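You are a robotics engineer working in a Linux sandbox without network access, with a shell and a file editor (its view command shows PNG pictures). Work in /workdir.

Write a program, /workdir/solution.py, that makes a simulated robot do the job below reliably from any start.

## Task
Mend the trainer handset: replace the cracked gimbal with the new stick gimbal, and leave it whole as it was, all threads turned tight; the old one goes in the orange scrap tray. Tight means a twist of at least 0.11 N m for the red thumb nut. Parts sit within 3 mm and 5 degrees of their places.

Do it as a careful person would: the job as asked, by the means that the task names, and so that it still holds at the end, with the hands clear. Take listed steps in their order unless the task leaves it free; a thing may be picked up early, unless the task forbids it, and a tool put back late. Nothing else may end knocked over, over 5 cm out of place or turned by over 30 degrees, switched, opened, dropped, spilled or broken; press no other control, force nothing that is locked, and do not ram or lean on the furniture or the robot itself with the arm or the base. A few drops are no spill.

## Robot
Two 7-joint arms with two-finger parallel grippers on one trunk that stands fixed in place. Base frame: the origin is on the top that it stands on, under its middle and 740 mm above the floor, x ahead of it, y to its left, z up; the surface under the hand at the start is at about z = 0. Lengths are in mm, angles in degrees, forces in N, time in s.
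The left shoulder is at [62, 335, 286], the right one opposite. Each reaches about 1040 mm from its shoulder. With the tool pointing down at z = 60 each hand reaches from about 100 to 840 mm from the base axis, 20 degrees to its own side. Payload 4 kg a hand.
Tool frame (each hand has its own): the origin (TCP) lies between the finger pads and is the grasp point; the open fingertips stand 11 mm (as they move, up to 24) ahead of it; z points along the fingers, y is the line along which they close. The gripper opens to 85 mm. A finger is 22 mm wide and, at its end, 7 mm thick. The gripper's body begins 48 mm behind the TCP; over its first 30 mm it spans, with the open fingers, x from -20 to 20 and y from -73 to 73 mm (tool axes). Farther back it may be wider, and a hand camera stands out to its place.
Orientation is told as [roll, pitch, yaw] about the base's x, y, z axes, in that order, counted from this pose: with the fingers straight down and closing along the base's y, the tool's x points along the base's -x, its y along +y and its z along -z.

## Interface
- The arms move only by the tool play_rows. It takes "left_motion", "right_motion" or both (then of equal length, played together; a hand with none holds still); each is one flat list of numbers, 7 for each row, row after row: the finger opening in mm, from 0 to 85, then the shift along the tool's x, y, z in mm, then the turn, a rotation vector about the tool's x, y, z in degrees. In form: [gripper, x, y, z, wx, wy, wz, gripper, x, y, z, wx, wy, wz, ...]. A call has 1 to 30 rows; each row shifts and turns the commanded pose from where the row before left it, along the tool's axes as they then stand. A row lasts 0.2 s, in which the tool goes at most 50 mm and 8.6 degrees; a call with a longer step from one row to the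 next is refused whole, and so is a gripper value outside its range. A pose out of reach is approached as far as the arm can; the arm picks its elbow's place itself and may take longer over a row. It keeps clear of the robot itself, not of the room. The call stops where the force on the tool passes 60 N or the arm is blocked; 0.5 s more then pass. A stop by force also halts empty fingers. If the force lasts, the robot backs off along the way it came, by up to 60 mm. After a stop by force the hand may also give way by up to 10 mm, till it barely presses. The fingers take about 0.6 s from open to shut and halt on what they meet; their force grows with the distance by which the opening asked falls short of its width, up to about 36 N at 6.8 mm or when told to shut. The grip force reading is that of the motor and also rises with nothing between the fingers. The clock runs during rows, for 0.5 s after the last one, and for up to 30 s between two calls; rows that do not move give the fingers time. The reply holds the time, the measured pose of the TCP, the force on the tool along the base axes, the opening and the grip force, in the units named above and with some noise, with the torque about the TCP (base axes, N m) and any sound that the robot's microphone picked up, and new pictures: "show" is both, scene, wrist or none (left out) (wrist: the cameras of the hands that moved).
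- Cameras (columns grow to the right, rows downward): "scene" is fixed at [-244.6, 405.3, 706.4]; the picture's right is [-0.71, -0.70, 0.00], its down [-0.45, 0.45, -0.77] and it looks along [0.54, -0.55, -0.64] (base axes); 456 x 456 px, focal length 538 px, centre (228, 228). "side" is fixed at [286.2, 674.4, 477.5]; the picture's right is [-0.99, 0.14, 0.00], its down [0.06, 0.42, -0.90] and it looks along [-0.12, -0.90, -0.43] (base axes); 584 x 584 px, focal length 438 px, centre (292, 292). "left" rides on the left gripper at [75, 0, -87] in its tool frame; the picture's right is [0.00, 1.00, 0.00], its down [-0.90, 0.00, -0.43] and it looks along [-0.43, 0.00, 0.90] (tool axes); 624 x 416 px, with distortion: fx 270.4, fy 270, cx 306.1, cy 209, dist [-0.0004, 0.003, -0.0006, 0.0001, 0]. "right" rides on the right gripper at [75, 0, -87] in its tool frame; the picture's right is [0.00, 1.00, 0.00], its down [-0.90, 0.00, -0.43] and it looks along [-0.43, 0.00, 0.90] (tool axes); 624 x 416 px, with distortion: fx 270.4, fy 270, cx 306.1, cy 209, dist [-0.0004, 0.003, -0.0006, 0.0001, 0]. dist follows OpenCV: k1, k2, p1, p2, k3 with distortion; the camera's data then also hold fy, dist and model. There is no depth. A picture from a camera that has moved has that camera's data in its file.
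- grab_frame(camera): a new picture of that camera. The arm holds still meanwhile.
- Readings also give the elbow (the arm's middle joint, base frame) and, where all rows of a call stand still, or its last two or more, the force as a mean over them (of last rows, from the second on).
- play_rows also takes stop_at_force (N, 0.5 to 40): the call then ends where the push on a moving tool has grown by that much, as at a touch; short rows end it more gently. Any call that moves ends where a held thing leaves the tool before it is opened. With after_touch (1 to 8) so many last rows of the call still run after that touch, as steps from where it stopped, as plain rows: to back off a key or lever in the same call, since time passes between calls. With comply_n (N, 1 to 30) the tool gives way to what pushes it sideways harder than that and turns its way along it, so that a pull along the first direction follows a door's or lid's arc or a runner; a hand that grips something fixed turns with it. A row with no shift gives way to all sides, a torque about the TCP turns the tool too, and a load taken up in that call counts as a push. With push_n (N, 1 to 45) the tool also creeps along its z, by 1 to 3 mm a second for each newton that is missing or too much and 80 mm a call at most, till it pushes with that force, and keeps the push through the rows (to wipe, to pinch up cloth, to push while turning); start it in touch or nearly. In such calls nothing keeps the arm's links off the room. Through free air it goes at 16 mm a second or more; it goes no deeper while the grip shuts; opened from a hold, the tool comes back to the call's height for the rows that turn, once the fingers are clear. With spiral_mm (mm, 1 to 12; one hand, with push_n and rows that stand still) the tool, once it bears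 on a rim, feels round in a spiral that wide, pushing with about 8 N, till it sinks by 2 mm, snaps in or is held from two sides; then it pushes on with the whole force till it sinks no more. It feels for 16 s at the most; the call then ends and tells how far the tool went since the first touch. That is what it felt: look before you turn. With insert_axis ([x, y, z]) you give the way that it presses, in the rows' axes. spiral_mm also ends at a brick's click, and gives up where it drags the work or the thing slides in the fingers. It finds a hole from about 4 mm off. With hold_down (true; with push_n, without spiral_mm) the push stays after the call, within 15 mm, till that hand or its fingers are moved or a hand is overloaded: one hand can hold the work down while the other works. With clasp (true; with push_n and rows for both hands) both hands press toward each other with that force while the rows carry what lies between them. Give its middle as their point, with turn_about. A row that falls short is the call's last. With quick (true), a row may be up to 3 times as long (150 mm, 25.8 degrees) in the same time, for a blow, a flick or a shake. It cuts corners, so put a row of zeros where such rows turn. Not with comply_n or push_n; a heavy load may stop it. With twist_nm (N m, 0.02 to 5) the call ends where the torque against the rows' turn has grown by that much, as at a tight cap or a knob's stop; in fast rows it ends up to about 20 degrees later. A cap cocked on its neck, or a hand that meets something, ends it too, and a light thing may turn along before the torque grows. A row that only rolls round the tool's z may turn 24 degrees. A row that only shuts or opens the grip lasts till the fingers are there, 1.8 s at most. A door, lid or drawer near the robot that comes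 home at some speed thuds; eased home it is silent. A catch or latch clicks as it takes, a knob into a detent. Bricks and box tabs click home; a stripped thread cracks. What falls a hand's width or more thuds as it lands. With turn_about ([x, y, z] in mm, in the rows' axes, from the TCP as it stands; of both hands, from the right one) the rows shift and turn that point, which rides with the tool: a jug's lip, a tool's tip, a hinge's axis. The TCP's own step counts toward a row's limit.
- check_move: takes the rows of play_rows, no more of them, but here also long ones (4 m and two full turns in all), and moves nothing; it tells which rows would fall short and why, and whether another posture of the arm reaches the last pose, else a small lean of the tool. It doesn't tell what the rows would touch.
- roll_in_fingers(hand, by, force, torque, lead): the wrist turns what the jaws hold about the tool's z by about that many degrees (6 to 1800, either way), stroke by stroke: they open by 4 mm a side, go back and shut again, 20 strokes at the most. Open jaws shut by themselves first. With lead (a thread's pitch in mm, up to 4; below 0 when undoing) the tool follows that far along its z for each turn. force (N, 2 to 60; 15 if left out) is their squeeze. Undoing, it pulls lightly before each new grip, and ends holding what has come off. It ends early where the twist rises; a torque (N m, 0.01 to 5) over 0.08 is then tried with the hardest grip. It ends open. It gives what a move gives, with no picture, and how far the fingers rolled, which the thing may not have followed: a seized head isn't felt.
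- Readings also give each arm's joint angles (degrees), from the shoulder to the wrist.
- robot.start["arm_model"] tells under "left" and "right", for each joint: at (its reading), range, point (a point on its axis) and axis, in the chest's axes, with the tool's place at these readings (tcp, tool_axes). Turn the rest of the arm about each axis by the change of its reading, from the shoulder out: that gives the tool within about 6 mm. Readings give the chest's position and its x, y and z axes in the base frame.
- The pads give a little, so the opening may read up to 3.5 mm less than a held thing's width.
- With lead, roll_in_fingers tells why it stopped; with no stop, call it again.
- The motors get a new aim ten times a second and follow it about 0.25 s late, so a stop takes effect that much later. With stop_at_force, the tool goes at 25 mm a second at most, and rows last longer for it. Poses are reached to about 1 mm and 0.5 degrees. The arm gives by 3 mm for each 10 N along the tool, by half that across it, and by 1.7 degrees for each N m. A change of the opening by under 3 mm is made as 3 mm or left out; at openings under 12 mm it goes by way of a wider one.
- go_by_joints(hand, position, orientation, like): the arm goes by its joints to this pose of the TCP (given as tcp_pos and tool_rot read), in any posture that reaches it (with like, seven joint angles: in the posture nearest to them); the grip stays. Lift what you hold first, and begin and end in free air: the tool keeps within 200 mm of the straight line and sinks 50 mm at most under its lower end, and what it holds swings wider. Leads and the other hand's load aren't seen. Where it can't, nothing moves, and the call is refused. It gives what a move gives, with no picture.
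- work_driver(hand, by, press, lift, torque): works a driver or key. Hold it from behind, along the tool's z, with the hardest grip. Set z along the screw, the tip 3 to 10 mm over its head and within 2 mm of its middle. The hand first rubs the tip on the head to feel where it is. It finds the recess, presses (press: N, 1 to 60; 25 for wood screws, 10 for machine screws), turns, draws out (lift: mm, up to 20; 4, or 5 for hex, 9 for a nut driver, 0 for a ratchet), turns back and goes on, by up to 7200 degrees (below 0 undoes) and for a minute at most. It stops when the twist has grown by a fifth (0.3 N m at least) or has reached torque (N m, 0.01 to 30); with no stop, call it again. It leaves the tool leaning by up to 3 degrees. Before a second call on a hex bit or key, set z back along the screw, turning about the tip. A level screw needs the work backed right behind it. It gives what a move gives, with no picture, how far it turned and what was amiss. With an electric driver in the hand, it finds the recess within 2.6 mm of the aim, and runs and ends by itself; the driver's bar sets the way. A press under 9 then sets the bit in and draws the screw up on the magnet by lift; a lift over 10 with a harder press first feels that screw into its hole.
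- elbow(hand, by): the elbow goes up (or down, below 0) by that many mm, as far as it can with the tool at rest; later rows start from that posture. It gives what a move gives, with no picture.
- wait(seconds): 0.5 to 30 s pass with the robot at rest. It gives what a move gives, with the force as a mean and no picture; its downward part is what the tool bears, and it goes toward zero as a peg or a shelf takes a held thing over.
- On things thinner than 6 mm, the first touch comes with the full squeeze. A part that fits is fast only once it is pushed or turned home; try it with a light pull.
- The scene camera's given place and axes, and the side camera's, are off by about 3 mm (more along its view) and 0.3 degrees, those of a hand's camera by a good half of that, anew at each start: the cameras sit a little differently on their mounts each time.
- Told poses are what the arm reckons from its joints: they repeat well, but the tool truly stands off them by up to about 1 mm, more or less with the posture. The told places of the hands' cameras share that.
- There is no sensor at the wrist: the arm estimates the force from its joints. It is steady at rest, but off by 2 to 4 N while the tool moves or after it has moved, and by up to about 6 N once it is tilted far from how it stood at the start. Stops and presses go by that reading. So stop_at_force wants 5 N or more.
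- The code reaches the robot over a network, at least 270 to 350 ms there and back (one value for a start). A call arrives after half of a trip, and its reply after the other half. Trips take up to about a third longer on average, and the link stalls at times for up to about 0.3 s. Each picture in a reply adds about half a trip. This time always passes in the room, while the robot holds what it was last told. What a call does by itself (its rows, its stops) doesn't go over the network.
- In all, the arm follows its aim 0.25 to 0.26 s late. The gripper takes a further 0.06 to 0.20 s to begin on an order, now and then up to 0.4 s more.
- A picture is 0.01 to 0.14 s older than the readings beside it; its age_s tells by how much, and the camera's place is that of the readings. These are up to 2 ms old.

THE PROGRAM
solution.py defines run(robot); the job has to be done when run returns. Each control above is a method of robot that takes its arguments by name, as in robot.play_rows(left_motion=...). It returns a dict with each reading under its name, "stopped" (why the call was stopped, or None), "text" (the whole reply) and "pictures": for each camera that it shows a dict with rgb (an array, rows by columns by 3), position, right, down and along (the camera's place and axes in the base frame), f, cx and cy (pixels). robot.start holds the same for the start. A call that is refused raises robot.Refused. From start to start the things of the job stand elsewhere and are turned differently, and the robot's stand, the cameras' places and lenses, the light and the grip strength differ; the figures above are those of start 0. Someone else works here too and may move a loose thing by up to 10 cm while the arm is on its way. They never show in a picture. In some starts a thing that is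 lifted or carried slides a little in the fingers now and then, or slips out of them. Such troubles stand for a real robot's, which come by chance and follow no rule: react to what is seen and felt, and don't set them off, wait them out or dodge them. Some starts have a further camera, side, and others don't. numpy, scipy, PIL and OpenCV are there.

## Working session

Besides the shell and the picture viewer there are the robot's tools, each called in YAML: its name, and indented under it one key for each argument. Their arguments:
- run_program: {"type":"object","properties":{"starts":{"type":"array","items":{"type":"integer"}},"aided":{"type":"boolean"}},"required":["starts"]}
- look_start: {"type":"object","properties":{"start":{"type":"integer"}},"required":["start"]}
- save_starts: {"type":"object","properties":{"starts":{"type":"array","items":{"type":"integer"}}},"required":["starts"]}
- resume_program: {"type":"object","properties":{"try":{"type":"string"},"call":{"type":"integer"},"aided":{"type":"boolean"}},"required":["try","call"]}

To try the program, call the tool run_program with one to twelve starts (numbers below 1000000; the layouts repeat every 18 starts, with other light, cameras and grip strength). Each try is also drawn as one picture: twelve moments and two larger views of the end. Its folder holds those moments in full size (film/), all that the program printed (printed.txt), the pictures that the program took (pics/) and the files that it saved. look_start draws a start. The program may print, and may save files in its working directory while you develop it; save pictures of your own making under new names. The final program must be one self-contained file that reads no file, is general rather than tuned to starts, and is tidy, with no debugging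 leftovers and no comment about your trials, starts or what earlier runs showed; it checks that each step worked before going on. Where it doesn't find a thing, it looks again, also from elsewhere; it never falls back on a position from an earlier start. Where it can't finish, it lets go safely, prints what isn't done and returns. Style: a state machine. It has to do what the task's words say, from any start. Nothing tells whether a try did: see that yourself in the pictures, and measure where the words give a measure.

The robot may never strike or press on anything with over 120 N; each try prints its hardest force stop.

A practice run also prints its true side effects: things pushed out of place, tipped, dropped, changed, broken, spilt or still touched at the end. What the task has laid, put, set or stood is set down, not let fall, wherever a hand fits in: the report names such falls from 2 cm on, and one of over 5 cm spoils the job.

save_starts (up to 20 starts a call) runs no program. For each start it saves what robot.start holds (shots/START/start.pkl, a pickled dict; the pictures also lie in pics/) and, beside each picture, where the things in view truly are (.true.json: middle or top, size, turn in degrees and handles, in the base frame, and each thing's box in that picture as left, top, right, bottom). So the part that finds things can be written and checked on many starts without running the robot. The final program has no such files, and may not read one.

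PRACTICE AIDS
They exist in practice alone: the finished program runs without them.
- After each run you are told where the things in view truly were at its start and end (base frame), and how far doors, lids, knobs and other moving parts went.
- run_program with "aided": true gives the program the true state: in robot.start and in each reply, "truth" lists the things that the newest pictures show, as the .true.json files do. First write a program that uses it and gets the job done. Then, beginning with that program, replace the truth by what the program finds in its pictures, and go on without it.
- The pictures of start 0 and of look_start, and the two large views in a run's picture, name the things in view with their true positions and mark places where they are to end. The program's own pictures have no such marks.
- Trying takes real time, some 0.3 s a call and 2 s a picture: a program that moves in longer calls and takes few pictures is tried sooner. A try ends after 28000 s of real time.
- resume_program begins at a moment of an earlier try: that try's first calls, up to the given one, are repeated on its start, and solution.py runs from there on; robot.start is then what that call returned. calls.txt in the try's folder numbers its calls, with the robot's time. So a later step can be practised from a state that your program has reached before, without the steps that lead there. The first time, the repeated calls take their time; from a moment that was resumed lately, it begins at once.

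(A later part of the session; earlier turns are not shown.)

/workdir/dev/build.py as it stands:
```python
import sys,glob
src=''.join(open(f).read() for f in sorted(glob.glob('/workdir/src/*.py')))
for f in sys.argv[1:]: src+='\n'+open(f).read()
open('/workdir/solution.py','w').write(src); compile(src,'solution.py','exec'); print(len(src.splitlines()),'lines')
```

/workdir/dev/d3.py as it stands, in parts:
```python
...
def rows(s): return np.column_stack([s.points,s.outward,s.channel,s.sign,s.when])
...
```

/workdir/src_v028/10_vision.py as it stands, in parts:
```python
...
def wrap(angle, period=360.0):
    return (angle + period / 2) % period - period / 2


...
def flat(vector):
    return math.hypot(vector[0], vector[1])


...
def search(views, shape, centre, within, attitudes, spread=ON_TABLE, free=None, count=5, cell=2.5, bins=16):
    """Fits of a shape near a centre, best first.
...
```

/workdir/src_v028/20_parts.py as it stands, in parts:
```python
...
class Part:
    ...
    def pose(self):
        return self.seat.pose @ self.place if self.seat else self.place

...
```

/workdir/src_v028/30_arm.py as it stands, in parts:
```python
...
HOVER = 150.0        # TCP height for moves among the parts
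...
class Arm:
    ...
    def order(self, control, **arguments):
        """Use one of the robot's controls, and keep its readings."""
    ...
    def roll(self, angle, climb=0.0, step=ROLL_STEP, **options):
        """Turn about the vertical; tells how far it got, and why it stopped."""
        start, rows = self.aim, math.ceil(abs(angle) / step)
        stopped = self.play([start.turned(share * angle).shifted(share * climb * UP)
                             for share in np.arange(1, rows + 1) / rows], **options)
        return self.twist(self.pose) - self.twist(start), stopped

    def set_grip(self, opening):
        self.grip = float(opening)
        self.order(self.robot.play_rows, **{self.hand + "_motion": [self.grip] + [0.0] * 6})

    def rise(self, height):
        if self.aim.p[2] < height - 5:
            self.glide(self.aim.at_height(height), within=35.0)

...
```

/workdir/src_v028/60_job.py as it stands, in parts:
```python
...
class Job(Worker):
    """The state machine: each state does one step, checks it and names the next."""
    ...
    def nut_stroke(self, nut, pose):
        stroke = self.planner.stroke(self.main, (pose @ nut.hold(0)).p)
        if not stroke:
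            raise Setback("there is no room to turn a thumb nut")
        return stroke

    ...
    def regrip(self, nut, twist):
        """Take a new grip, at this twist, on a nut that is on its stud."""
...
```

run_program:
  starts: [48,49,50,51,52,53,54,55,56,57,59,60]

```text
start 48: the program ran to its end; ended at 1311 s after 744 calls; force stops 0; side effects: none; picture: runs/028_start48/film.png
truly, at the start (base frame, mm): blue handset body middle [289.0, 145.0, 27.0], turned -102.0 degrees; stick gimbal middle [286.0, 194.0, 40.0], turned -102.0 degrees; stick gimbal middle [167.0, 389.0, 26.0], turned 142.0 degrees; handset faceplate middle [276.0, 148.0, 48.0], turned -102.0 degrees; red thumb nut middle [226.0, 159.0, 48.0], turned -102.0 degrees; red thumb nut middle [326.0, 137.0, 48.0], turned -102.0 degrees; cracked gimbal middle [266.0, 102.0, 40.0], turned -102.0 degrees; orange scrap tray top [151.0, -130.0, 4.0], turned 97.0 degrees; leaflet middle [549.0, -20.0, 133.0], turned -103.0 degrees; orange scrap tray middle [151.0, -130.0, 15.0], turned -83.0 degrees
truly, at the end (base frame, mm): blue handset body middle [287.0, 151.0, 27.0], turned -109.0 degrees; stick gimbal middle [290.0, 200.0, 40.0], turned -109.0 degrees; stick gimbal middle [259.0, 112.0, 40.0], turned -19.0 degrees; handset faceplate middle [274.0, 156.0, 48.0], turned -109.0 degrees; red thumb nut middle [226.0, 173.0, 48.0], turned 2.0 degrees; red thumb nut middle [322.0, 139.0, 48.0], turned 21.0 degrees; cracked gimbal middle [151.0, -130.0, 30.0], turned -128.0 degrees; orange scrap tray top [151.0, -130.0, 4.0], turned 97.0 degrees
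FIT_NEW: something has slipped out of the left hand
FIT_NEW: the new gimbal has moved
The handset is mended.
sim 1311 real 2532 calls 744

start 49: the program ran to its end; ended at 1139 s after 680 calls; force stops 0; side effects: none; picture: runs/028_start49/film.png
truly, at the start (base frame, mm): blue handset body middle [315.0, 60.0, 27.0], turned -73.0 degrees; stick gimbal middle [288.0, 101.0, 40.0], turned -73.0 degrees; stick gimbal middle [382.0, 284.0, 26.0], turned -69.0 degrees; handset faceplate middle [302.0, 56.0, 48.0], turned -73.0 degrees; red thumb nut middle [253.0, 41.0, 48.0], turned -73.0 degrees; red thumb nut middle [351.0, 71.0, 48.0], turned -73.0 degrees; cracked gimbal middle [316.0, 11.0, 40.0], turned -73.0 degrees; orange scrap tray top [186.0, -176.0, 4.0], turned 108.0 degrees; leaflet middle [606.0, 62.0, 133.0], turned -94.0 degrees; orange scrap tray middle [186.0, -176.0, 15.0], turned -72.0 degrees
truly, at the end (base frame, mm): blue handset body middle [316.0, 61.0, 27.0], turned -73.0 degrees; stick gimbal middle [289.0, 102.0, 40.0], turned -73.0 degrees; stick gimbal middle [316.0, 12.0, 40.0], turned -163.0 degrees; handset faceplate middle [303.0, 57.0, 48.0], turned -73.0 degrees; red thumb nut middle [254.0, 43.0, 48.0], turned 28.0 degrees; red thumb nut middle [352.0, 72.0, 48.0], turned 60.0 degrees; cracked gimbal middle [186.0, -177.0, 30.0], turned -72.0 degrees; orange scrap tray top [186.0, -176.0, 4.0], turned 108.0 degrees
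FIT_NEW: the new gimbal has moved
The handset is mended.
sim 1138 real 2150 calls 680

start 50: the program ran to its end; ended at 1219 s after 729 calls; force stops 0; side effects: none; picture: runs/028_start50/film.png
truly, at the start (base frame, mm): blue handset body middle [203.0, -40.0, 27.0], turned -112.0 degrees; stick gimbal middle [209.0, 9.0, 40.0], turned -112.0 degrees; stick gimbal middle [129.0, 195.0, 26.0], turned -117.0 degrees; handset faceplate middle [191.0, -34.0, 48.0], turned -112.0 degrees; red thumb nut middle [144.0, -15.0, 48.0], turned -112.0 degrees; red thumb nut middle [238.0, -54.0, 48.0], turned -112.0 degrees; cracked gimbal middle [173.0, -78.0, 40.0], turned -112.0 degrees; orange scrap tray top [374.0, -312.0, 4.0], turned 84.0 degrees; leaflet middle [480.0, 11.0, 133.0], turned -86.0 degrees; orange scrap tray middle [374.0, -312.0, 15.0], turned -96.0 degrees
truly, at the end (base frame, mm): blue handset body middle [205.0, -39.0, 27.0], turned -112.0 degrees; stick gimbal middle [210.0, 10.0, 40.0], turned -112.0 degrees; stick gimbal middle [175.0, -77.0, 40.0], turned -22.0 degrees; handset faceplate middle [193.0, -33.0, 48.0], turned -112.0 degrees; red thumb nut middle [145.0, -14.0, 48.0], turned 129.0 degrees; red thumb nut middle [240.0, -53.0, 48.0], turned 40.0 degrees; cracked gimbal middle [376.0, -311.0, 30.0], turned 174.0 degrees; orange scrap tray top [374.0, -312.0, 4.0], turned 84.0 degrees
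The handset is mended.
sim 1218 real 2263 calls 729

start 51: the program ran to its end; ended at 1170 s after 695 calls; force stops 0; side effects: none; picture: runs/028_start51/film.png
truly, at the start (base frame, mm): blue handset body middle [211.0, -28.0, 27.0], turned -68.0 degrees; stick gimbal middle [180.0, 11.0, 40.0], turned -68.0 degrees; stick gimbal middle [439.0, 9.0, 26.0], turned -71.0 degrees; handset faceplate middle [198.0, -33.0, 48.0], turned -68.0 degrees; red thumb nut middle [151.0, -52.0, 48.0], turned -68.0 degrees; red thumb nut middle [245.0, -14.0, 48.0], turned -68.0 degrees; cracked gimbal middle [216.0, -76.0, 40.0], turned -68.0 degrees; orange scrap tray top [409.0, -120.0, 4.0], turned 106.0 degrees; leaflet middle [594.0, 58.0, 133.0], turned -90.0 degrees; orange scrap tray middle [409.0, -120.0, 15.0], turned -74.0 degrees
truly, at the end (base frame, mm): blue handset body middle [211.0, -29.0, 27.0], turned -68.0 degrees; stick gimbal middle [181.0, 9.0, 40.0], turned -68.0 degrees; stick gimbal middle [217.0, -78.0, 40.0], turned -68.0 degrees; handset faceplate middle [199.0, -34.0, 48.0], turned -68.0 degrees; red thumb nut middle [151.0, -53.0, 48.0], turned 113.0 degrees; red thumb nut middle [246.0, -15.0, 48.0], turned 138.0 degrees; cracked gimbal middle [409.0, -120.0, 30.0], turned -29.0 degrees; orange scrap tray top [409.0, -120.0, 4.0], turned 106.0 degrees
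The handset is mended.
sim 1170 real 2204 calls 695

start 52: the program ran to its end; ended at 1193 s after 724 calls; force stops 0; side effects: none; picture: runs/028_start52/film.png
truly, at the start (base frame, mm): blue handset body middle [232.0, 16.0, 27.0], turned 24.0 degrees; stick gimbal middle [194.0, -15.0, 40.0], turned 24.0 degrees; stick gimbal middle [85.0, 154.0, 26.0], turned 55.0 degrees; handset faceplate middle [237.0, 4.0, 48.0], turned 24.0 degrees; red thumb nut middle [257.0, -43.0, 48.0], turned 24.0 degrees; red thumb nut middle [217.0, 51.0, 48.0], turned 24.0 degrees; cracked gimbal middle [280.0, 23.0, 40.0], turned 24.0 degrees; orange scrap tray top [255.0, 336.0, 4.0], turned -141.0 degrees; orange scrap tray middle [255.0, 336.0, 15.0], turned 39.0 degrees
truly, at the end (base frame, mm): blue handset body middle [231.0, 16.0, 27.0], turned 9.0 degrees; stick gimbal middle [187.0, -4.0, 40.0], turned 9.0 degrees; stick gimbal middle [280.0, 10.0, 40.0], turned 9.0 degrees; handset faceplate middle [234.0, 3.0, 48.0], turned 9.0 degrees; red thumb nut middle [241.0, -47.0, 48.0], turned -180.0 degrees; red thumb nut middle [225.0, 53.0, 48.0], turned 174.0 degrees; cracked gimbal middle [254.0, 336.0, 30.0], turned 38.0 degrees; orange scrap tray top [255.0, 336.0, 4.0], turned -141.0 degrees
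The handset is mended.
sim 1193 real 2256 calls 724

start 53: the program ran to its end; ended at 1303 s after 768 calls; force stops 0; side effects: none; picture: runs/028_start53/film.png
truly, at the start (base frame, mm): blue handset body middle [200.0, -56.0, 27.0], turned -35.0 degrees; stick gimbal middle [154.0, -40.0, 40.0], turned -35.0 degrees; stick gimbal middle [253.0, 187.0, 26.0], turned 141.0 degrees; handset faceplate middle [192.0, -67.0, 48.0], turned -35.0 degrees; red thumb nut middle [163.0, -109.0, 48.0], turned -35.0 degrees; red thumb nut middle [221.0, -26.0, 48.0], turned -35.0 degrees; cracked gimbal middle [231.0, -94.0, 40.0], turned -35.0 degrees; orange scrap tray top [297.0, -273.0, 4.0], turned 53.0 degrees; leaflet middle [498.0, 121.0, 133.0], turned -93.0 degrees; orange scrap tray middle [297.0, -273.0, 15.0], turned -127.0 degrees
truly, at the end (base frame, mm): blue handset body middle [209.0, -62.0, 27.0], turned -44.0 degrees; stick gimbal middle [165.0, -39.0, 40.0], turned -43.0 degrees; stick gimbal middle [234.0, -104.0, 40.0], turned 136.0 degrees; handset faceplate middle [200.0, -71.0, 48.0], turned -43.0 degrees; red thumb nut middle [164.0, -109.0, 48.0], turned 165.0 degrees; red thumb nut middle [235.0, -35.0, 48.0], turned 105.0 degrees; cracked gimbal middle [298.0, -273.0, 30.0], turned -81.0 degrees; orange scrap tray top [297.0, -273.0, 4.0], turned 53.0 degrees
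LIFT_PLATE: something has slipped out of the right hand
FIT_PLATE: the faceplate is not where it was
FIT_PLATE: something has slipped out of the right hand
The handset is mended.
sim 1302 real 2441 calls 768

start 54: the program ran to its end; ended at 1205 s after 678 calls; force stops 0; side effects: none; picture: runs/028_start54/film.png
truly, at the start (base frame, mm): blue handset body middle [265.0, -69.0, 27.0], turned -40.0 degrees; stick gimbal middle [221.0, -49.0, 40.0], turned -40.0 degrees; stick gimbal middle [85.0, 73.0, 26.0], turned 155.0 degrees; handset faceplate middle [257.0, -80.0, 48.0], turned -40.0 degrees; red thumb nut middle [224.0, -118.0, 48.0], turned -40.0 degrees; red thumb nut middle [290.0, -41.0, 48.0], turned -40.0 degrees; cracked gimbal middle [292.0, -110.0, 40.0], turned -40.0 degrees; orange scrap tray top [335.0, -306.0, 4.0], turned 101.0 degrees; leaflet middle [543.0, 10.0, 133.0], turned -91.0 degrees; orange scrap tray middle [335.0, -306.0, 15.0], turned -79.0 degrees
truly, at the end (base frame, mm): blue handset body middle [264.0, -72.0, 27.0], turned -40.0 degrees; stick gimbal middle [220.0, -53.0, 40.0], turned -40.0 degrees; stick gimbal middle [292.0, -112.0, 40.0], turned 50.0 degrees; handset faceplate middle [256.0, -82.0, 48.0], turned -40.0 degrees; red thumb nut middle [223.0, -121.0, 48.0], turned 108.0 degrees; red thumb nut middle [289.0, -43.0, 48.0], turned -176.0 degrees; cracked gimbal middle [335.0, -305.0, 30.0], turned -79.0 degrees; orange scrap tray top [335.0, -306.0, 4.0], turned 101.0 degrees
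The handset is mended.
sim 1205 real 2382 calls 678

start 55: the program ran to its end; ended at 1178 s after 655 calls; force stops 0; side effects: none; picture: runs/028_start55/film.png
truly, at the start (base frame, mm): blue handset body middle [207.0, -27.0, 27.0], turned -91.0 degrees; stick gimbal middle [194.0, 20.0, 40.0], turned -91.0 degrees; stick gimbal middle [342.0, 103.0, 26.0], turned -85.0 degrees; handset faceplate middle [193.0, -27.0, 48.0], turned -91.0 degrees; red thumb nut middle [142.0, -26.0, 48.0], turned -91.0 degrees; red thumb nut middle [244.0, -27.0, 48.0], turned -91.0 degrees; cracked gimbal middle [193.0, -74.0, 40.0], turned -91.0 degrees; orange scrap tray top [221.0, -295.0, 4.0], turned 52.0 degrees; leaflet middle [594.0, -93.0, 133.0], turned -97.0 degrees; orange scrap tray middle [221.0, -295.0, 15.0], turned -128.0 degrees
truly, at the end (base frame, mm): blue handset body middle [228.0, -32.0, 27.0], turned -99.0 degrees; stick gimbal middle [222.0, 16.0, 40.0], turned -99.0 degrees; stick gimbal middle [207.0, -76.0, 40.0], turned -99.0 degrees; handset faceplate middle [214.0, -30.0, 48.0], turned -99.0 degrees; red thumb nut middle [164.0, -22.0, 48.0], turned 113.0 degrees; red thumb nut middle [265.0, -38.0, 48.0], turned -143.0 degrees; cracked gimbal middle [221.0, -296.0, 30.0], turned -83.0 degrees; orange scrap tray top [221.0, -295.0, 4.0], turned 52.0 degrees
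MAKE_ROOM: something has slipped out of the right hand
The handset is mended.
sim 1177 real 2125 calls 655

start 56: the program ran to its end; ended at 1277 s after 710 calls; force stops 0; side effects: none; picture: runs/028_start56/film.png
truly, at the start (base frame, mm): blue handset body middle [266.0, 287.0, 27.0], turned 136.0 degrees; stick gimbal middle [309.0, 264.0, 40.0], turned 136.0 degrees; stick gimbal middle [25.0, 217.0, 26.0], turned -86.0 degrees; handset faceplate middle [275.0, 296.0, 48.0], turned 136.0 degrees; red thumb nut middle [310.0, 333.0, 48.0], turned 136.0 degrees; red thumb nut middle [239.0, 260.0, 48.0], turned 136.0 degrees; cracked gimbal middle [241.0, 329.0, 40.0], turned 136.0 degrees; orange scrap tray top [43.0, 521.0, 4.0], turned -73.0 degrees
truly, at the end (base frame, mm): blue handset body middle [252.0, 274.0, 27.0], turned 120.0 degrees; stick gimbal middle [287.0, 240.0, 40.0], turned 120.0 degrees; stick gimbal middle [240.0, 322.0, 40.0], turned -60.0 degrees; handset faceplate middle [264.0, 281.0, 48.0], turned 119.0 degrees; red thumb nut middle [308.0, 307.0, 48.0], turned -106.0 degrees; red thumb nut middle [220.0, 256.0, 48.0], turned -133.0 degrees; cracked gimbal middle [43.0, 521.0, 30.0], turned -73.0 degrees; orange scrap tray top [43.0, 521.0, 4.0], turned -73.0 degrees
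SCRAP_OLD: the scrap tray has moved
The handset is mended.
sim 1277 real 2285 calls 710

start 57: the program ran to its end; ended at 1327 s after 750 calls; force stops 0; side effects: none; picture: runs/028_start57/film.png
truly, at the start (base frame, mm): blue handset body middle [204.0, 162.0, 27.0], turned -110.0 degrees; stick gimbal middle [207.0, 211.0, 40.0], turned -110.0 degrees; stick gimbal middle [148.0, 345.0, 26.0], turned 12.0 degrees; handset faceplate middle [191.0, 167.0, 48.0], turned -110.0 degrees; red thumb nut middle [143.0, 184.0, 48.0], turned -110.0 degrees; red thumb nut middle [239.0, 149.0, 48.0], turned -110.0 degrees; cracked gimbal middle [175.0, 122.0, 40.0], turned -110.0 degrees; orange scrap tray top [187.0, -194.0, 4.0], turned 111.0 degrees; leaflet middle [531.0, 208.0, 133.0], turned -97.0 degrees; orange scrap tray middle [187.0, -194.0, 15.0], turned -69.0 degrees
truly, at the end (base frame, mm): blue handset body middle [205.0, 164.0, 27.0], turned -110.0 degrees; stick gimbal middle [208.0, 213.0, 40.0], turned -110.0 degrees; stick gimbal middle [176.0, 125.0, 40.0], turned -20.0 degrees; handset faceplate middle [192.0, 169.0, 48.0], turned -110.0 degrees; red thumb nut middle [144.0, 187.0, 48.0], turned 108.0 degrees; red thumb nut middle [240.0, 152.0, 48.0], turned 41.0 degrees; cracked gimbal middle [187.0, -194.0, 30.0], turned -114.0 degrees; orange scrap tray top [187.0, -194.0, 4.0], turned 111.0 degrees
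FIT_PLATE: the faceplate has moved
FIT_PLATE: the faceplate has slid in the fingers
The handset is mended.
sim 1327 real 2310 calls 750

start 59: the program ran to its end; ended at 1253 s after 713 calls; force stops 0; side effects: none; picture: runs/028_start59/film.png
truly, at the start (base frame, mm): blue handset body middle [289.0, 16.0, 27.0], turned -68.0 degrees; stick gimbal middle [259.0, 54.0, 40.0], turned -68.0 degrees; stick gimbal middle [120.0, 96.0, 26.0], turned -51.0 degrees; handset faceplate middle [276.0, 11.0, 48.0], turned -68.0 degrees; red thumb nut middle [229.0, -8.0, 48.0], turned -68.0 degrees; red thumb nut middle [324.0, 30.0, 48.0], turned -68.0 degrees; cracked gimbal middle [294.0, -33.0, 40.0], turned -68.0 degrees; orange scrap tray top [317.0, -227.0, 4.0], turned 87.0 degrees; leaflet middle [551.0, 115.0, 133.0], turned -86.0 degrees; orange scrap tray middle [317.0, -227.0, 15.0], turned -93.0 degrees
truly, at the end (base frame, mm): blue handset body middle [290.0, 15.0, 27.0], turned -68.0 degrees; stick gimbal middle [260.0, 54.0, 40.0], turned -68.0 degrees; stick gimbal middle [295.0, -33.0, 40.0], turned -68.0 degrees; handset faceplate middle [278.0, 10.0, 48.0], turned -68.0 degrees; red thumb nut middle [230.0, -9.0, 48.0], turned 94.0 degrees; red thumb nut middle [325.0, 29.0, 48.0], turned 112.0 degrees; cracked gimbal middle [319.0, -228.0, 30.0], turned -93.0 degrees; orange scrap tray top [317.0, -227.0, 4.0], turned 87.0 degrees
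SCRAP_OLD: the cracked gimbal has slid in the fingers
DO_UP_NUTS: the thumb nut has slid in the fingers
The handset is mended.
sim 1253 real 2240 calls 713

start 60: the program ran to its end; ended at 1150 s after 684 calls; force stops 0; side effects: none; picture: runs/028_start60/film.png
truly, at the start (base frame, mm): blue handset body middle [225.0, -450.0, 27.0], turned 14.0 degrees; stick gimbal middle [183.0, -474.0, 40.0], turned 14.0 degrees; stick gimbal middle [235.0, -71.0, 26.0], turned -62.0 degrees; handset faceplate middle [228.0, -463.0, 48.0], turned 14.0 degrees; red thumb nut middle [241.0, -512.0, 48.0], turned 14.0 degrees; red thumb nut middle [216.0, -413.0, 48.0], turned 14.0 degrees; cracked gimbal middle [274.0, -451.0, 40.0], turned 14.0 degrees; orange scrap tray top [481.0, -368.0, 4.0], turned 107.0 degrees; leaflet middle [479.0, -73.0, 133.0], turned -50.0 degrees
truly, at the end (base frame, mm): blue handset body middle [226.0, -450.0, 27.0], turned 14.0 degrees; stick gimbal middle [184.0, -475.0, 40.0], turned 14.0 degrees; stick gimbal middle [275.0, -452.0, 40.0], turned -166.0 degrees; handset faceplate middle [230.0, -463.0, 48.0], turned 14.0 degrees; red thumb nut middle [242.0, -512.0, 48.0], turned -85.0 degrees; red thumb nut middle [217.0, -413.0, 48.0], turned 168.0 degrees; cracked gimbal middle [482.0, -368.0, 30.0], turned 17.0 degrees; orange scrap tray top [481.0, -368.0, 4.0], turned 107.0 degrees
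The handset is mended.
sim 1150 real 2144 calls 684
```

```bash
cd /workdir; cp solution.py old/solution_028.py; cat dev/tight.py; python dev/tight.py 028; python dev/drops.py 028 | head -40; ls runs/028_start48 runs/028_start48/film; cat runs/028_start48/printed.txt | head
```

```text
import re,glob,sys
# each bind of each tighten: twist read at the bind less that read after the jaws opened at the same pose
for f in sorted(glob.glob(f'/workdir/runs/{sys.argv[1]}_*/log.txt')):
    L=[re.sub(r' +',' ',l.strip()) for l in open(f)]; out=[]; rows=[]; on=False; cur=''; pend=None
    for l in L:
        if ' tighten ' in l: on=True; rows=[]; cur=''
        m=re.search(r'\. play .* M ([\d.-]+) w ([\d.]+)',l)
        if on and m:
            rows.append([float(m[1]),float(m[2]),None])
            if pend: cur+='%.2f (w%.1f a%.0f) '%(pend[0]-float(m[1]),pend[1],pend[2]); pend=None
        m=re.search(r'turned_along -> ([\d.-]+)',l)
        if on and m: rows[-1][2]=float(m[1])
        if on and 'drive -> True' in l: pend=rows[-1]
        if on and (' sits ->' in l or '!!' in l): on=False; out.append(cur+l.split()[-1][0])
    print(f.split('/')[-2][4:],' | '.join(out))
start48 0.23 (w21.6 a-0) 0.09 (w22.1 a0) T | 0.27 (w20.8 a5) 0.18 (w22.1 a0) T
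start49 0.00 (w20.3 a7) 0.21 (w20.8 a9) T | 0.10 (w20.3 a4) 0.30 (w20.8 a5) T
start50 0.08 (w21.9 a6) 0.21 (w20.4 a9) T | 0.05 (w20.4 a10) 0.20 (w20.4 a7) T
start51 0.24 (w20.9 a10) 0.35 (w21.1 a10) T | 0.16 (w21.6 a9) 0.20 (w20.4 a10) T
start52 0.08 (w20.4 a3) 0.12 (w22.0 a0) T | 0.09 (w20.4 a6) 0.31 (w21.6 a0) T
start53 0.18 (w20.4 a5) 0.17 (w21.6 a2) T | 0.18 (w21.9 a0) 0.11 (w21.9 a0) T
start54 0.24 (w21.1 a6) 0.27 (w20.7 a4) T | 0.26 (w20.7 a7) 0.20 (w21.8 a-0) T
start55 0.25 (w20.8 a4) 0.03 (w22.0 a-0) T | 0.19 (w20.4 a4) 0.13 (w21.6 a0) T
start56 0.12 (w20.5 a4) 0.23 (w20.8 a5) T | 0.20 (w20.5 a4) 0.19 (w22.1 a0) T
start57 0.22 (w20.9 a6) 0.17 (w20.3 a9) T | -0.01 (w20.3 a7) 0.21 (w20.3 a5) T
start59 0.22 (w20.4 a7) 0.17 (w20.4 a4) T | 0.33 (w20.4 a9) 0.24 (w20.9 a7) T
start60 0.07 (w20.4 a9) 0.29 (w21.6 a0) T | 0.12 (w20.4 a6) 0.28 (w21.3 a0) T
== 028_start48
    c367 !! something has slipped out of the left hand
    c383 true None | est 179 433 -0 y0 s0.98 | stay T
    c388 !! the new gimbal has moved
== 028_start49
    c341 !! the new gimbal has moved
== 028_start50
== 028_start51
== 028_start52
== 028_start53
    c344 !! something has slipped out of the right hand
    c356 true None | est  s | stay T
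    c356 true None | est  s | stay T
    c405 !! the faceplate is not where it was
    c419 !! something has slipped out of the right hand
    c431 true None | est  s | stay T
    c431 true None | est  s | stay T
== 028_start54
== 028_start55
    c21 !! something has slipped out of the right hand
    c33 true None | est  s | stay T
    c33 true None | est  s | stay T
== 028_start56
== 028_start57
    c416 !! the faceplate has moved
    c432 !! the faceplate has slid in the fingers
== 028_start59
    c351 !! the cracked gimbal has slid in the fingers
    c434 !! the thumb nut has slid in the fingers
== 028_start60
runs/028_start48:
calls.txt
film
film.png
log.txt
pics
printed.txt
solution.py
state_0000_survey.pkl
state_0009_inspect.pkl
state_0009_make_room.pkl
state_0018_undo_nuts.pkl
state_0317_lift_plate.pkl
state_0333_scrap_old.pkl
state_0356_fit_new.pkl
state_0383_fit_new.pkl
state_0390_fit_new.pkl
state_0410_fit_plate.pkl
state_0430_do_up_nuts.pkl
state_0733_check.pkl
state_0733_put_back.pkl

runs/028_start48/film:
00_0s.png
01_63s.png
02_114s.png
03_169s.png
04_239s.png
05_339s.png
06_419s.png
07_583s.png
08_814s.png
09_1008s.png
10_1182s.png
11_1311s.png
FIT_NEW: something has slipped out of the left hand
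FIT_NEW: the new gimbal has moved
The handset is mended.
sim 1311 real 2532 calls 744
```

View /workdir/runs/028_start56/film.png

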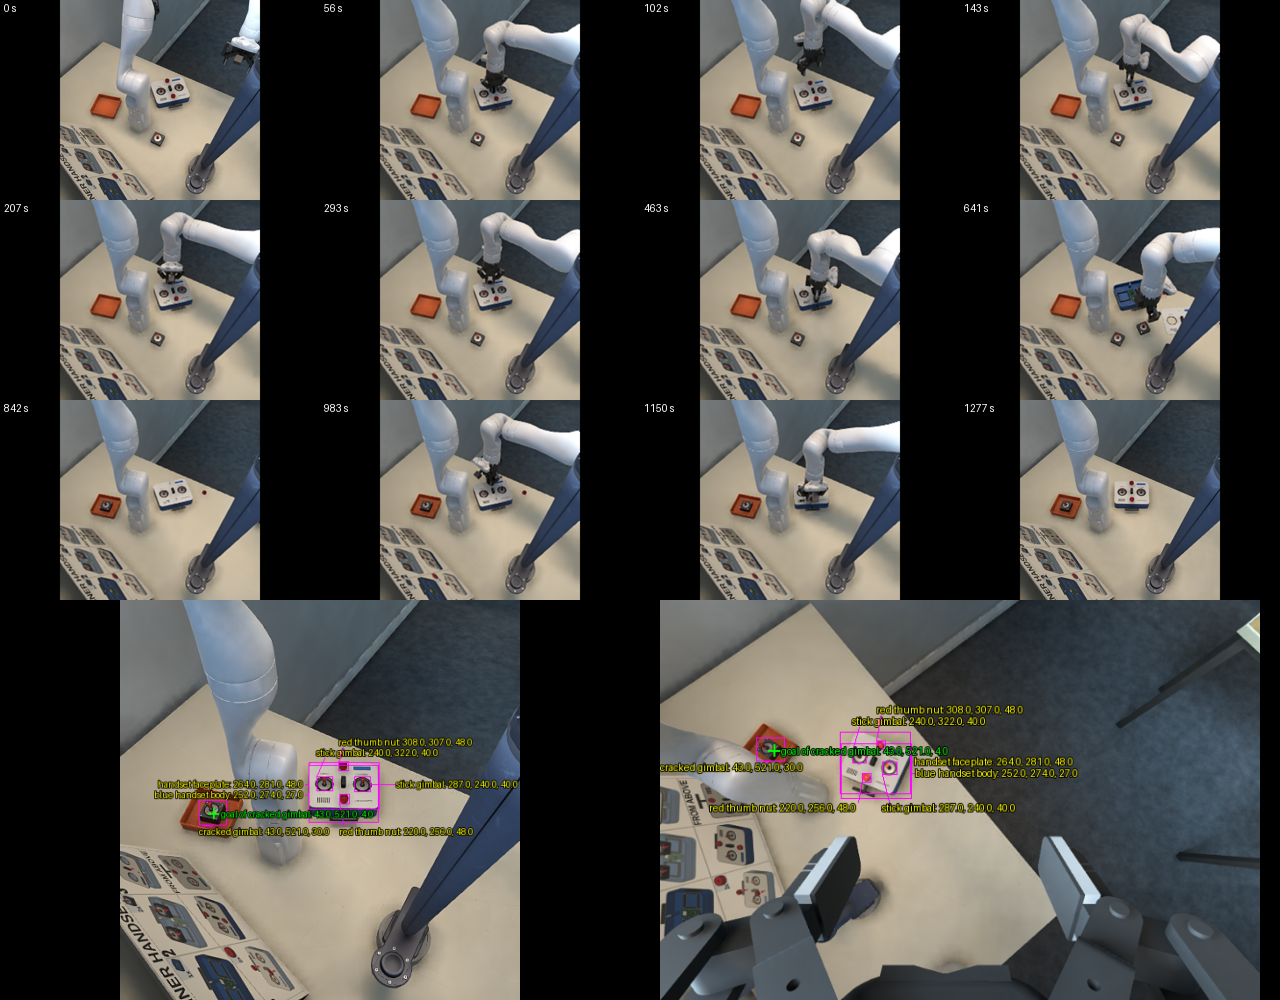

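```bash
cd /workdir; cat > dev/tight2.py <<'E'
import re,glob,sys
# torque, opening and handset turn for the last small steps of each tighten
for f in sorted(glob.glob(f'/workdir/runs/{sys.argv[1]}_*/log.txt')):
    if len(sys.argv)>2 and not any(f'start{s}/' in f for s in sys.argv[2:]): continue
    L=[re.sub(r' +',' ',l.strip()) for l in open(f)]; on=False
    print(f.split('/')[-2])
    for l in L:
        if ' tighten ' in l: on=True; rows=[]
        m=re.search(r'\. play . (\d+) .* M ([\d.-]+) w ([\d.]+)',l)
        if on and m: rows.append('%s/%s'%(m[2],m[3]))
        m=re.search(r'turned_along -> ([\d.-]+)',l)
        if on and m and abs(float(m[1]))>1.5: rows[-1]+='/a%.0f'%float(m[1])
        if on and 'drive -> True' in l: rows.append('|')
        if on and (' sits ->' in l or '!!' in l): on=False; print('   ',' '.join(rows[-22:]))
E
python dev/tight2.py 028 48 52 53 55; cat dev/t_restore.py; tail -3 runs/028_start53/calls.txt | cut -c1-300
```

```text
028_start48
    0.19/20.4 0.29/20.4 0.3/20.4 0.28/20.4 0.01/31.6 0.15/31.6 0.02/31.6 -0.15/21.1 0.35/20.4 0.47/20.8 0.41/21.6 | 0.18/31.6 0.12/31.6 0.0/22.1 0.02/21.1 0.35/20.8 0.12/21.6 -0.03/22.1 | -0.12/31.9 0.04/31.9
    0.06/20.4 0.01/20.4 -0.03/20.4 0.01/20.4 -0.09/20.4 -0.03/20.4 -0.06/20.4 0.06/20.4 0.23/20.4 0.12/20.4 0.44/20.8/a5 | 0.17/31.6 0.12/31.6 -0.05/31.6 -0.05/21.1 0.22/20.4 0.35/21.1 0.13/22.1 | -0.05/31.9 -0.03/31.9
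028_start52
    -0.35/20.4 0.02/20.4 -0.31/20.4 -0.22/20.4 -0.16/20.4 -0.35/20.4 -0.12/20.4 -0.1/20.4 -0.23/20.4 -0.17/20.4 -0.13/20.4 -0.31/20.4 0.0/20.4/a3 | -0.08/31.6 -0.35/31.6 -0.18/21.1 0.28/21.1 -0.08/22.0 | -0.2/32.1 -0.17/32.1
    -0.4/20.4 -0.18/20.4 -0.24/20.4 -0.09/20.4 -0.25/20.4 -0.23/20.4 -0.17/20.4 -0.16/20.4 -0.16/20.4 -0.15/20.4 -0.02/20.4/a2 -0.01/20.4/a6 | -0.1/31.6 -0.19/31.6 -0.28/20.9 0.25/20.4 0.13/20.9 0.07/21.6 | -0.24/31.6 -0.33/31.6
028_start53
    -0.11/21.6 -0.08/21.6 -0.08/21.6 -0.04/21.2 -0.03/20.4 0.03/20.4 -0.07/20.4 0.12/20.4 -0.07/20.4/a5 | -0.25/31.6 -0.13/31.6 -0.1/31.6 -0.08/21.9 0.02/21.2 0.01/20.4 0.11/20.4 0.33/20.7 0.01/21.6/a2 | -0.16/31.6 -0.07/31.6
    0.07/20.4 0.06/20.4 -0.01/20.4 0.23/20.4 -0.07/31.6 -0.06/31.6 -0.08/21.6 -0.14/20.4 0.14/20.4 0.26/21.2 0.17/21.9 | -0.01/32.0 -0.16/32.0 -0.09/21.9 0.02/21.6 -0.19/20.7 0.3/21.2 0.22/21.9 | 0.11/31.6 -0.13/32.0
028_start55
    -0.02/20.4 0.12/20.4 0.16/20.4 0.09/20.4 0.28/20.4 0.03/20.4 0.21/20.4 0.26/20.4 0.44/20.4 0.38/20.8/a4 | 0.13/31.6 0.08/31.6 0.1/22.0 0.13/21.6 0.01/20.8 0.28/20.8 0.1/21.6 0.12/22.0 | 0.09/32.0 0.01/32.0
    0.09/20.4 -0.02/20.4 0.1/20.4 -0.02/20.4 0.0/20.4 0.18/20.4 0.04/20.4 0.02/20.4 0.14/20.4 0.21/20.4 0.3/20.4 0.36/20.4/a4 | 0.17/32.4 0.13/32.4 0.03/20.8 0.37/20.4 0.4/20.8 0.32/21.6 | 0.19/31.6 0.05/31.6
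exec(open('/workdir/dev/t_sight.py').read().split("if __name__")[0])
def restore_all(d,call):
    j=restore(d,call); fs=sorted(glob.glob(d+'/state_*.pkl')); st=pickle.loads(zlib.decompress(open([f for f in fs if int(f.split('state_')[1][:4])<=call][-1],'rb').read()))
    t=Table.__new__(Table); sh=(len(t.XS),len(t.YS)); un=lambda b:np.unpackbits(np.frombuffer(b,np.uint8))[:sh[0]*sh[1]].reshape(sh)
    t.room,t.indoors=(t.signed_distance(un(b)) for b in st['table']); j.planner.table=t
    for a,s in zip(j.arms,st['arms']): a.stow_joints=np.array(s[3])
    return j
766 1295.7 s go_by_joints
767 1296.1 s grab_frame
768 1302.4 s go_by_joints
```

```bash
cd /workdir; cat dev/chaos.py; echo ------; cat dev/chaos2.py; grep -n "TRUE" runs/026_start0/log.txt | tail -5
```

```text
# ======== dev: let parts fall on purpose, to practise the recovery
_rng = np.random.default_rng(); _budget = collections.Counter(); _carry = Worker.carry
_DROPS = {Gimbal: 1, Nut: 0.25, Plate: 0.6, Handset: 0.7}
def _chaos(self, goal):
    part, arm, hold, _ = self.load
    inbound = flat(goal.p - self.handset.pose.p) < 70
    key = id(part), inbound
    if not part.fallen and _budget[key] < 1:
        way = self.planner.route(arm, part, hold, arm.aim @ hold.inverse(), goal)[1]
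        lift = arm.line_to(way[0], 6)
        across = [p for a, b in zip(way, way[1:]) for p in arm.line_to(b, 25, a)]
        path = lift + across
        risky = [k for k, p in enumerate(path) if (part is self.handset or any(part.gap(o, p @ hold.inverse()) < 5 for o in self.planner.loose(part))) and (k >= len(lift) or k % 3 == 2)]
        _budget[key] += bool(risky)
        if risky and _rng.random() < _DROPS[type(part)]:
            k = int(_rng.choice(risky))
            if k >= len(lift): arm.glide(way[0], step=6.0); path, k = across, k - len(lift)
            before, after = path[:max(k - 1, 0)], [path[min(i, len(path) - 1)] for i in (max(k - 1, 0), max(k, 1))]
            if len(before) > 20: arm.play(before[:-10]); before = before[-10:]
            motion = []
            for pose, g in [(p, 0.0) for p in before] + [(after[0], part.grasp.width + 18), (after[1], 0.0)]:
                step = arm.aim.inverse() @ pose; shift, turn = np.round([step.p, turn_of(step.R)], 1)
                arm.aim = arm.aim @ Pose(shift, rotation(turn)); motion += [g, *(TOOL_DOWN @ shift).tolist(), *(TOOL_DOWN @ turn).tolist()]
            _log('DROP', part, 'at', self.handset.pose.inverse() @ after[0] @ hold.inverse())
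            arm.order(arm.robot.play_rows, **{arm.hand + '_motion': motion}); arm.aim = arm.pose
            raise Setback('d')
    return _carry(self, goal)
Worker.carry = _chaos
------
# ======== dev: let parts fall right beside the handset, and practise sliding it away
_rng = np.random.default_rng(); _done = collections.Counter(); _carry = Worker.carry
def _chaos(self, goal):
    part, arm, hold, _ = self.load; H = self.handset
    if part.tumbles and not part.fallen and not _done[type(part)] and flat(arm.pose.p - H.pose.p) < 70:
        _done[type(part)] += 1
        source = arm.aim @ hold.inverse(); options = []
        for x, y in ([(20, 84), (-20, 84), (24, 80), (-24, 80)] if isinstance(part, Nut) and _rng.random() < 0.7 else
                     [(x, y) for x in (-50, 0, 50) for y in (-1, 1) for y in [y * (70 + 0.45 * part.radius)]] + [(x * (86 + 0.45 * part.radius), y) for x in (-1, 1) for y in (-30, 30)]):
            p = H.pose.at([x, y, 0]); pose = source.shifted([p[0] - source.p[0], p[1] - source.p[1], 0])
            cost, way = self.planner.route(arm, part, hold, source, pose)
            if cost < 200: options.append(way)
        if options:
            way = options[_rng.integers(len(options))]
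            arm.glide(way[0], step=6.0); arm.glide(*way[1:], step=25.0)
            _log('DROP', part, 'at', H.pose.inverse() @ arm.aim @ hold.inverse())
            arm.set_grip(part.grasp.width + 18); _done['force', id(part)] = 2
            raise Setback('d')
    return _carry(self, goal)
Worker.carry = _chaos
_rescue = Planner.rescue
def _no_rescue(self, part, leeway, limit):
    if _done['force', id(part)] and limit < np.inf:
        _done['force', id(part)] -= 1
        return None
    if isinstance(part, Gimbal) and part.pose.tilt > 100 and not _done['stick', id(part)]:
        _done['stick', id(part)] = 1; part.ways_to_take = lambda: [(BY_STICK, 110), (BY_STICK, 90)]
        plan = _rescue(self, part, leeway, 300); del part.ways_to_take
        if plan: return plan
    return _rescue(self, part, leeway, limit)
Planner.rescue = _no_rescue
2018:1724.1 c823       TRUE stick gimbal [229.0, -37.0, 40.0] y-60.0 t0
2019:1724.1 c823       TRUE stick gimbal [276.0, -119.0, 40.0] y30.0 t0
2020:1724.1 c823       TRUE red thumb nut [208.0, -104.0, 48.0] y50.0 t0
2021:1724.1 c823       TRUE red thumb nut [296.0, -52.0, 48.0] y66.0 t0
2027:1725.6 c825       TRUE red thumb nut [208.0, -103.0, 48.0] y50.0 t0
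```

```bash
cd /workdir; cat > dev/measure.py <<'E'

# ======== dev: after the job, compare each nut's true angle with where the robot's own 0.12 N m stop ends
_check = Job.check
def _true_angle(self, nut):
    r = self.main.order(self.main.robot.grab_frame, camera=self.main.hand); T = [t for t in r.get('truth') or () if 'centre' in t]
    n = min((t for t in T if 'nut' in t['name']), key=lambda t: flat(np.subtract(t['centre'], nut.pose.p)))
    p = next(t for t in T if 'faceplate' in t['name'] or 'handset' in t['name'])
    return wrap(n['yaw'] - p['yaw'])
def _measure(self):
    state = _check(self); arm = self.main
    for nut in self.nuts:
        try:
            s = self.nut_stroke(nut, nut.pose); self.regrip(nut, s.middle - 50)
            a0 = _true_angle(self, nut); arm.roll(100, 0.2); a1 = _true_angle(self, nut)
            arm.order(arm.robot.roll_in_fingers, hand=arm.hand, by=200, torque=0.12, lead=0.8); arm.aim = arm.pose; arm.grip = arm.opening
            a2 = _true_angle(self, nut)
            print('left at %.0f, undone to %.0f, 0.12 Nm stop at %.0f: margin %.0f deg' % (a0, a1, a2, wrap(a2 - a0)))
            arm.set_grip(32); arm.rise(HOVER)
        except Exception as e: print('measure', repr(e)[:150])
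    return state
Job.check = _measure
E
python dev/build.py dev/shim.py dev/chaos.py dev/measure.py
```

```text
2268 lines
```

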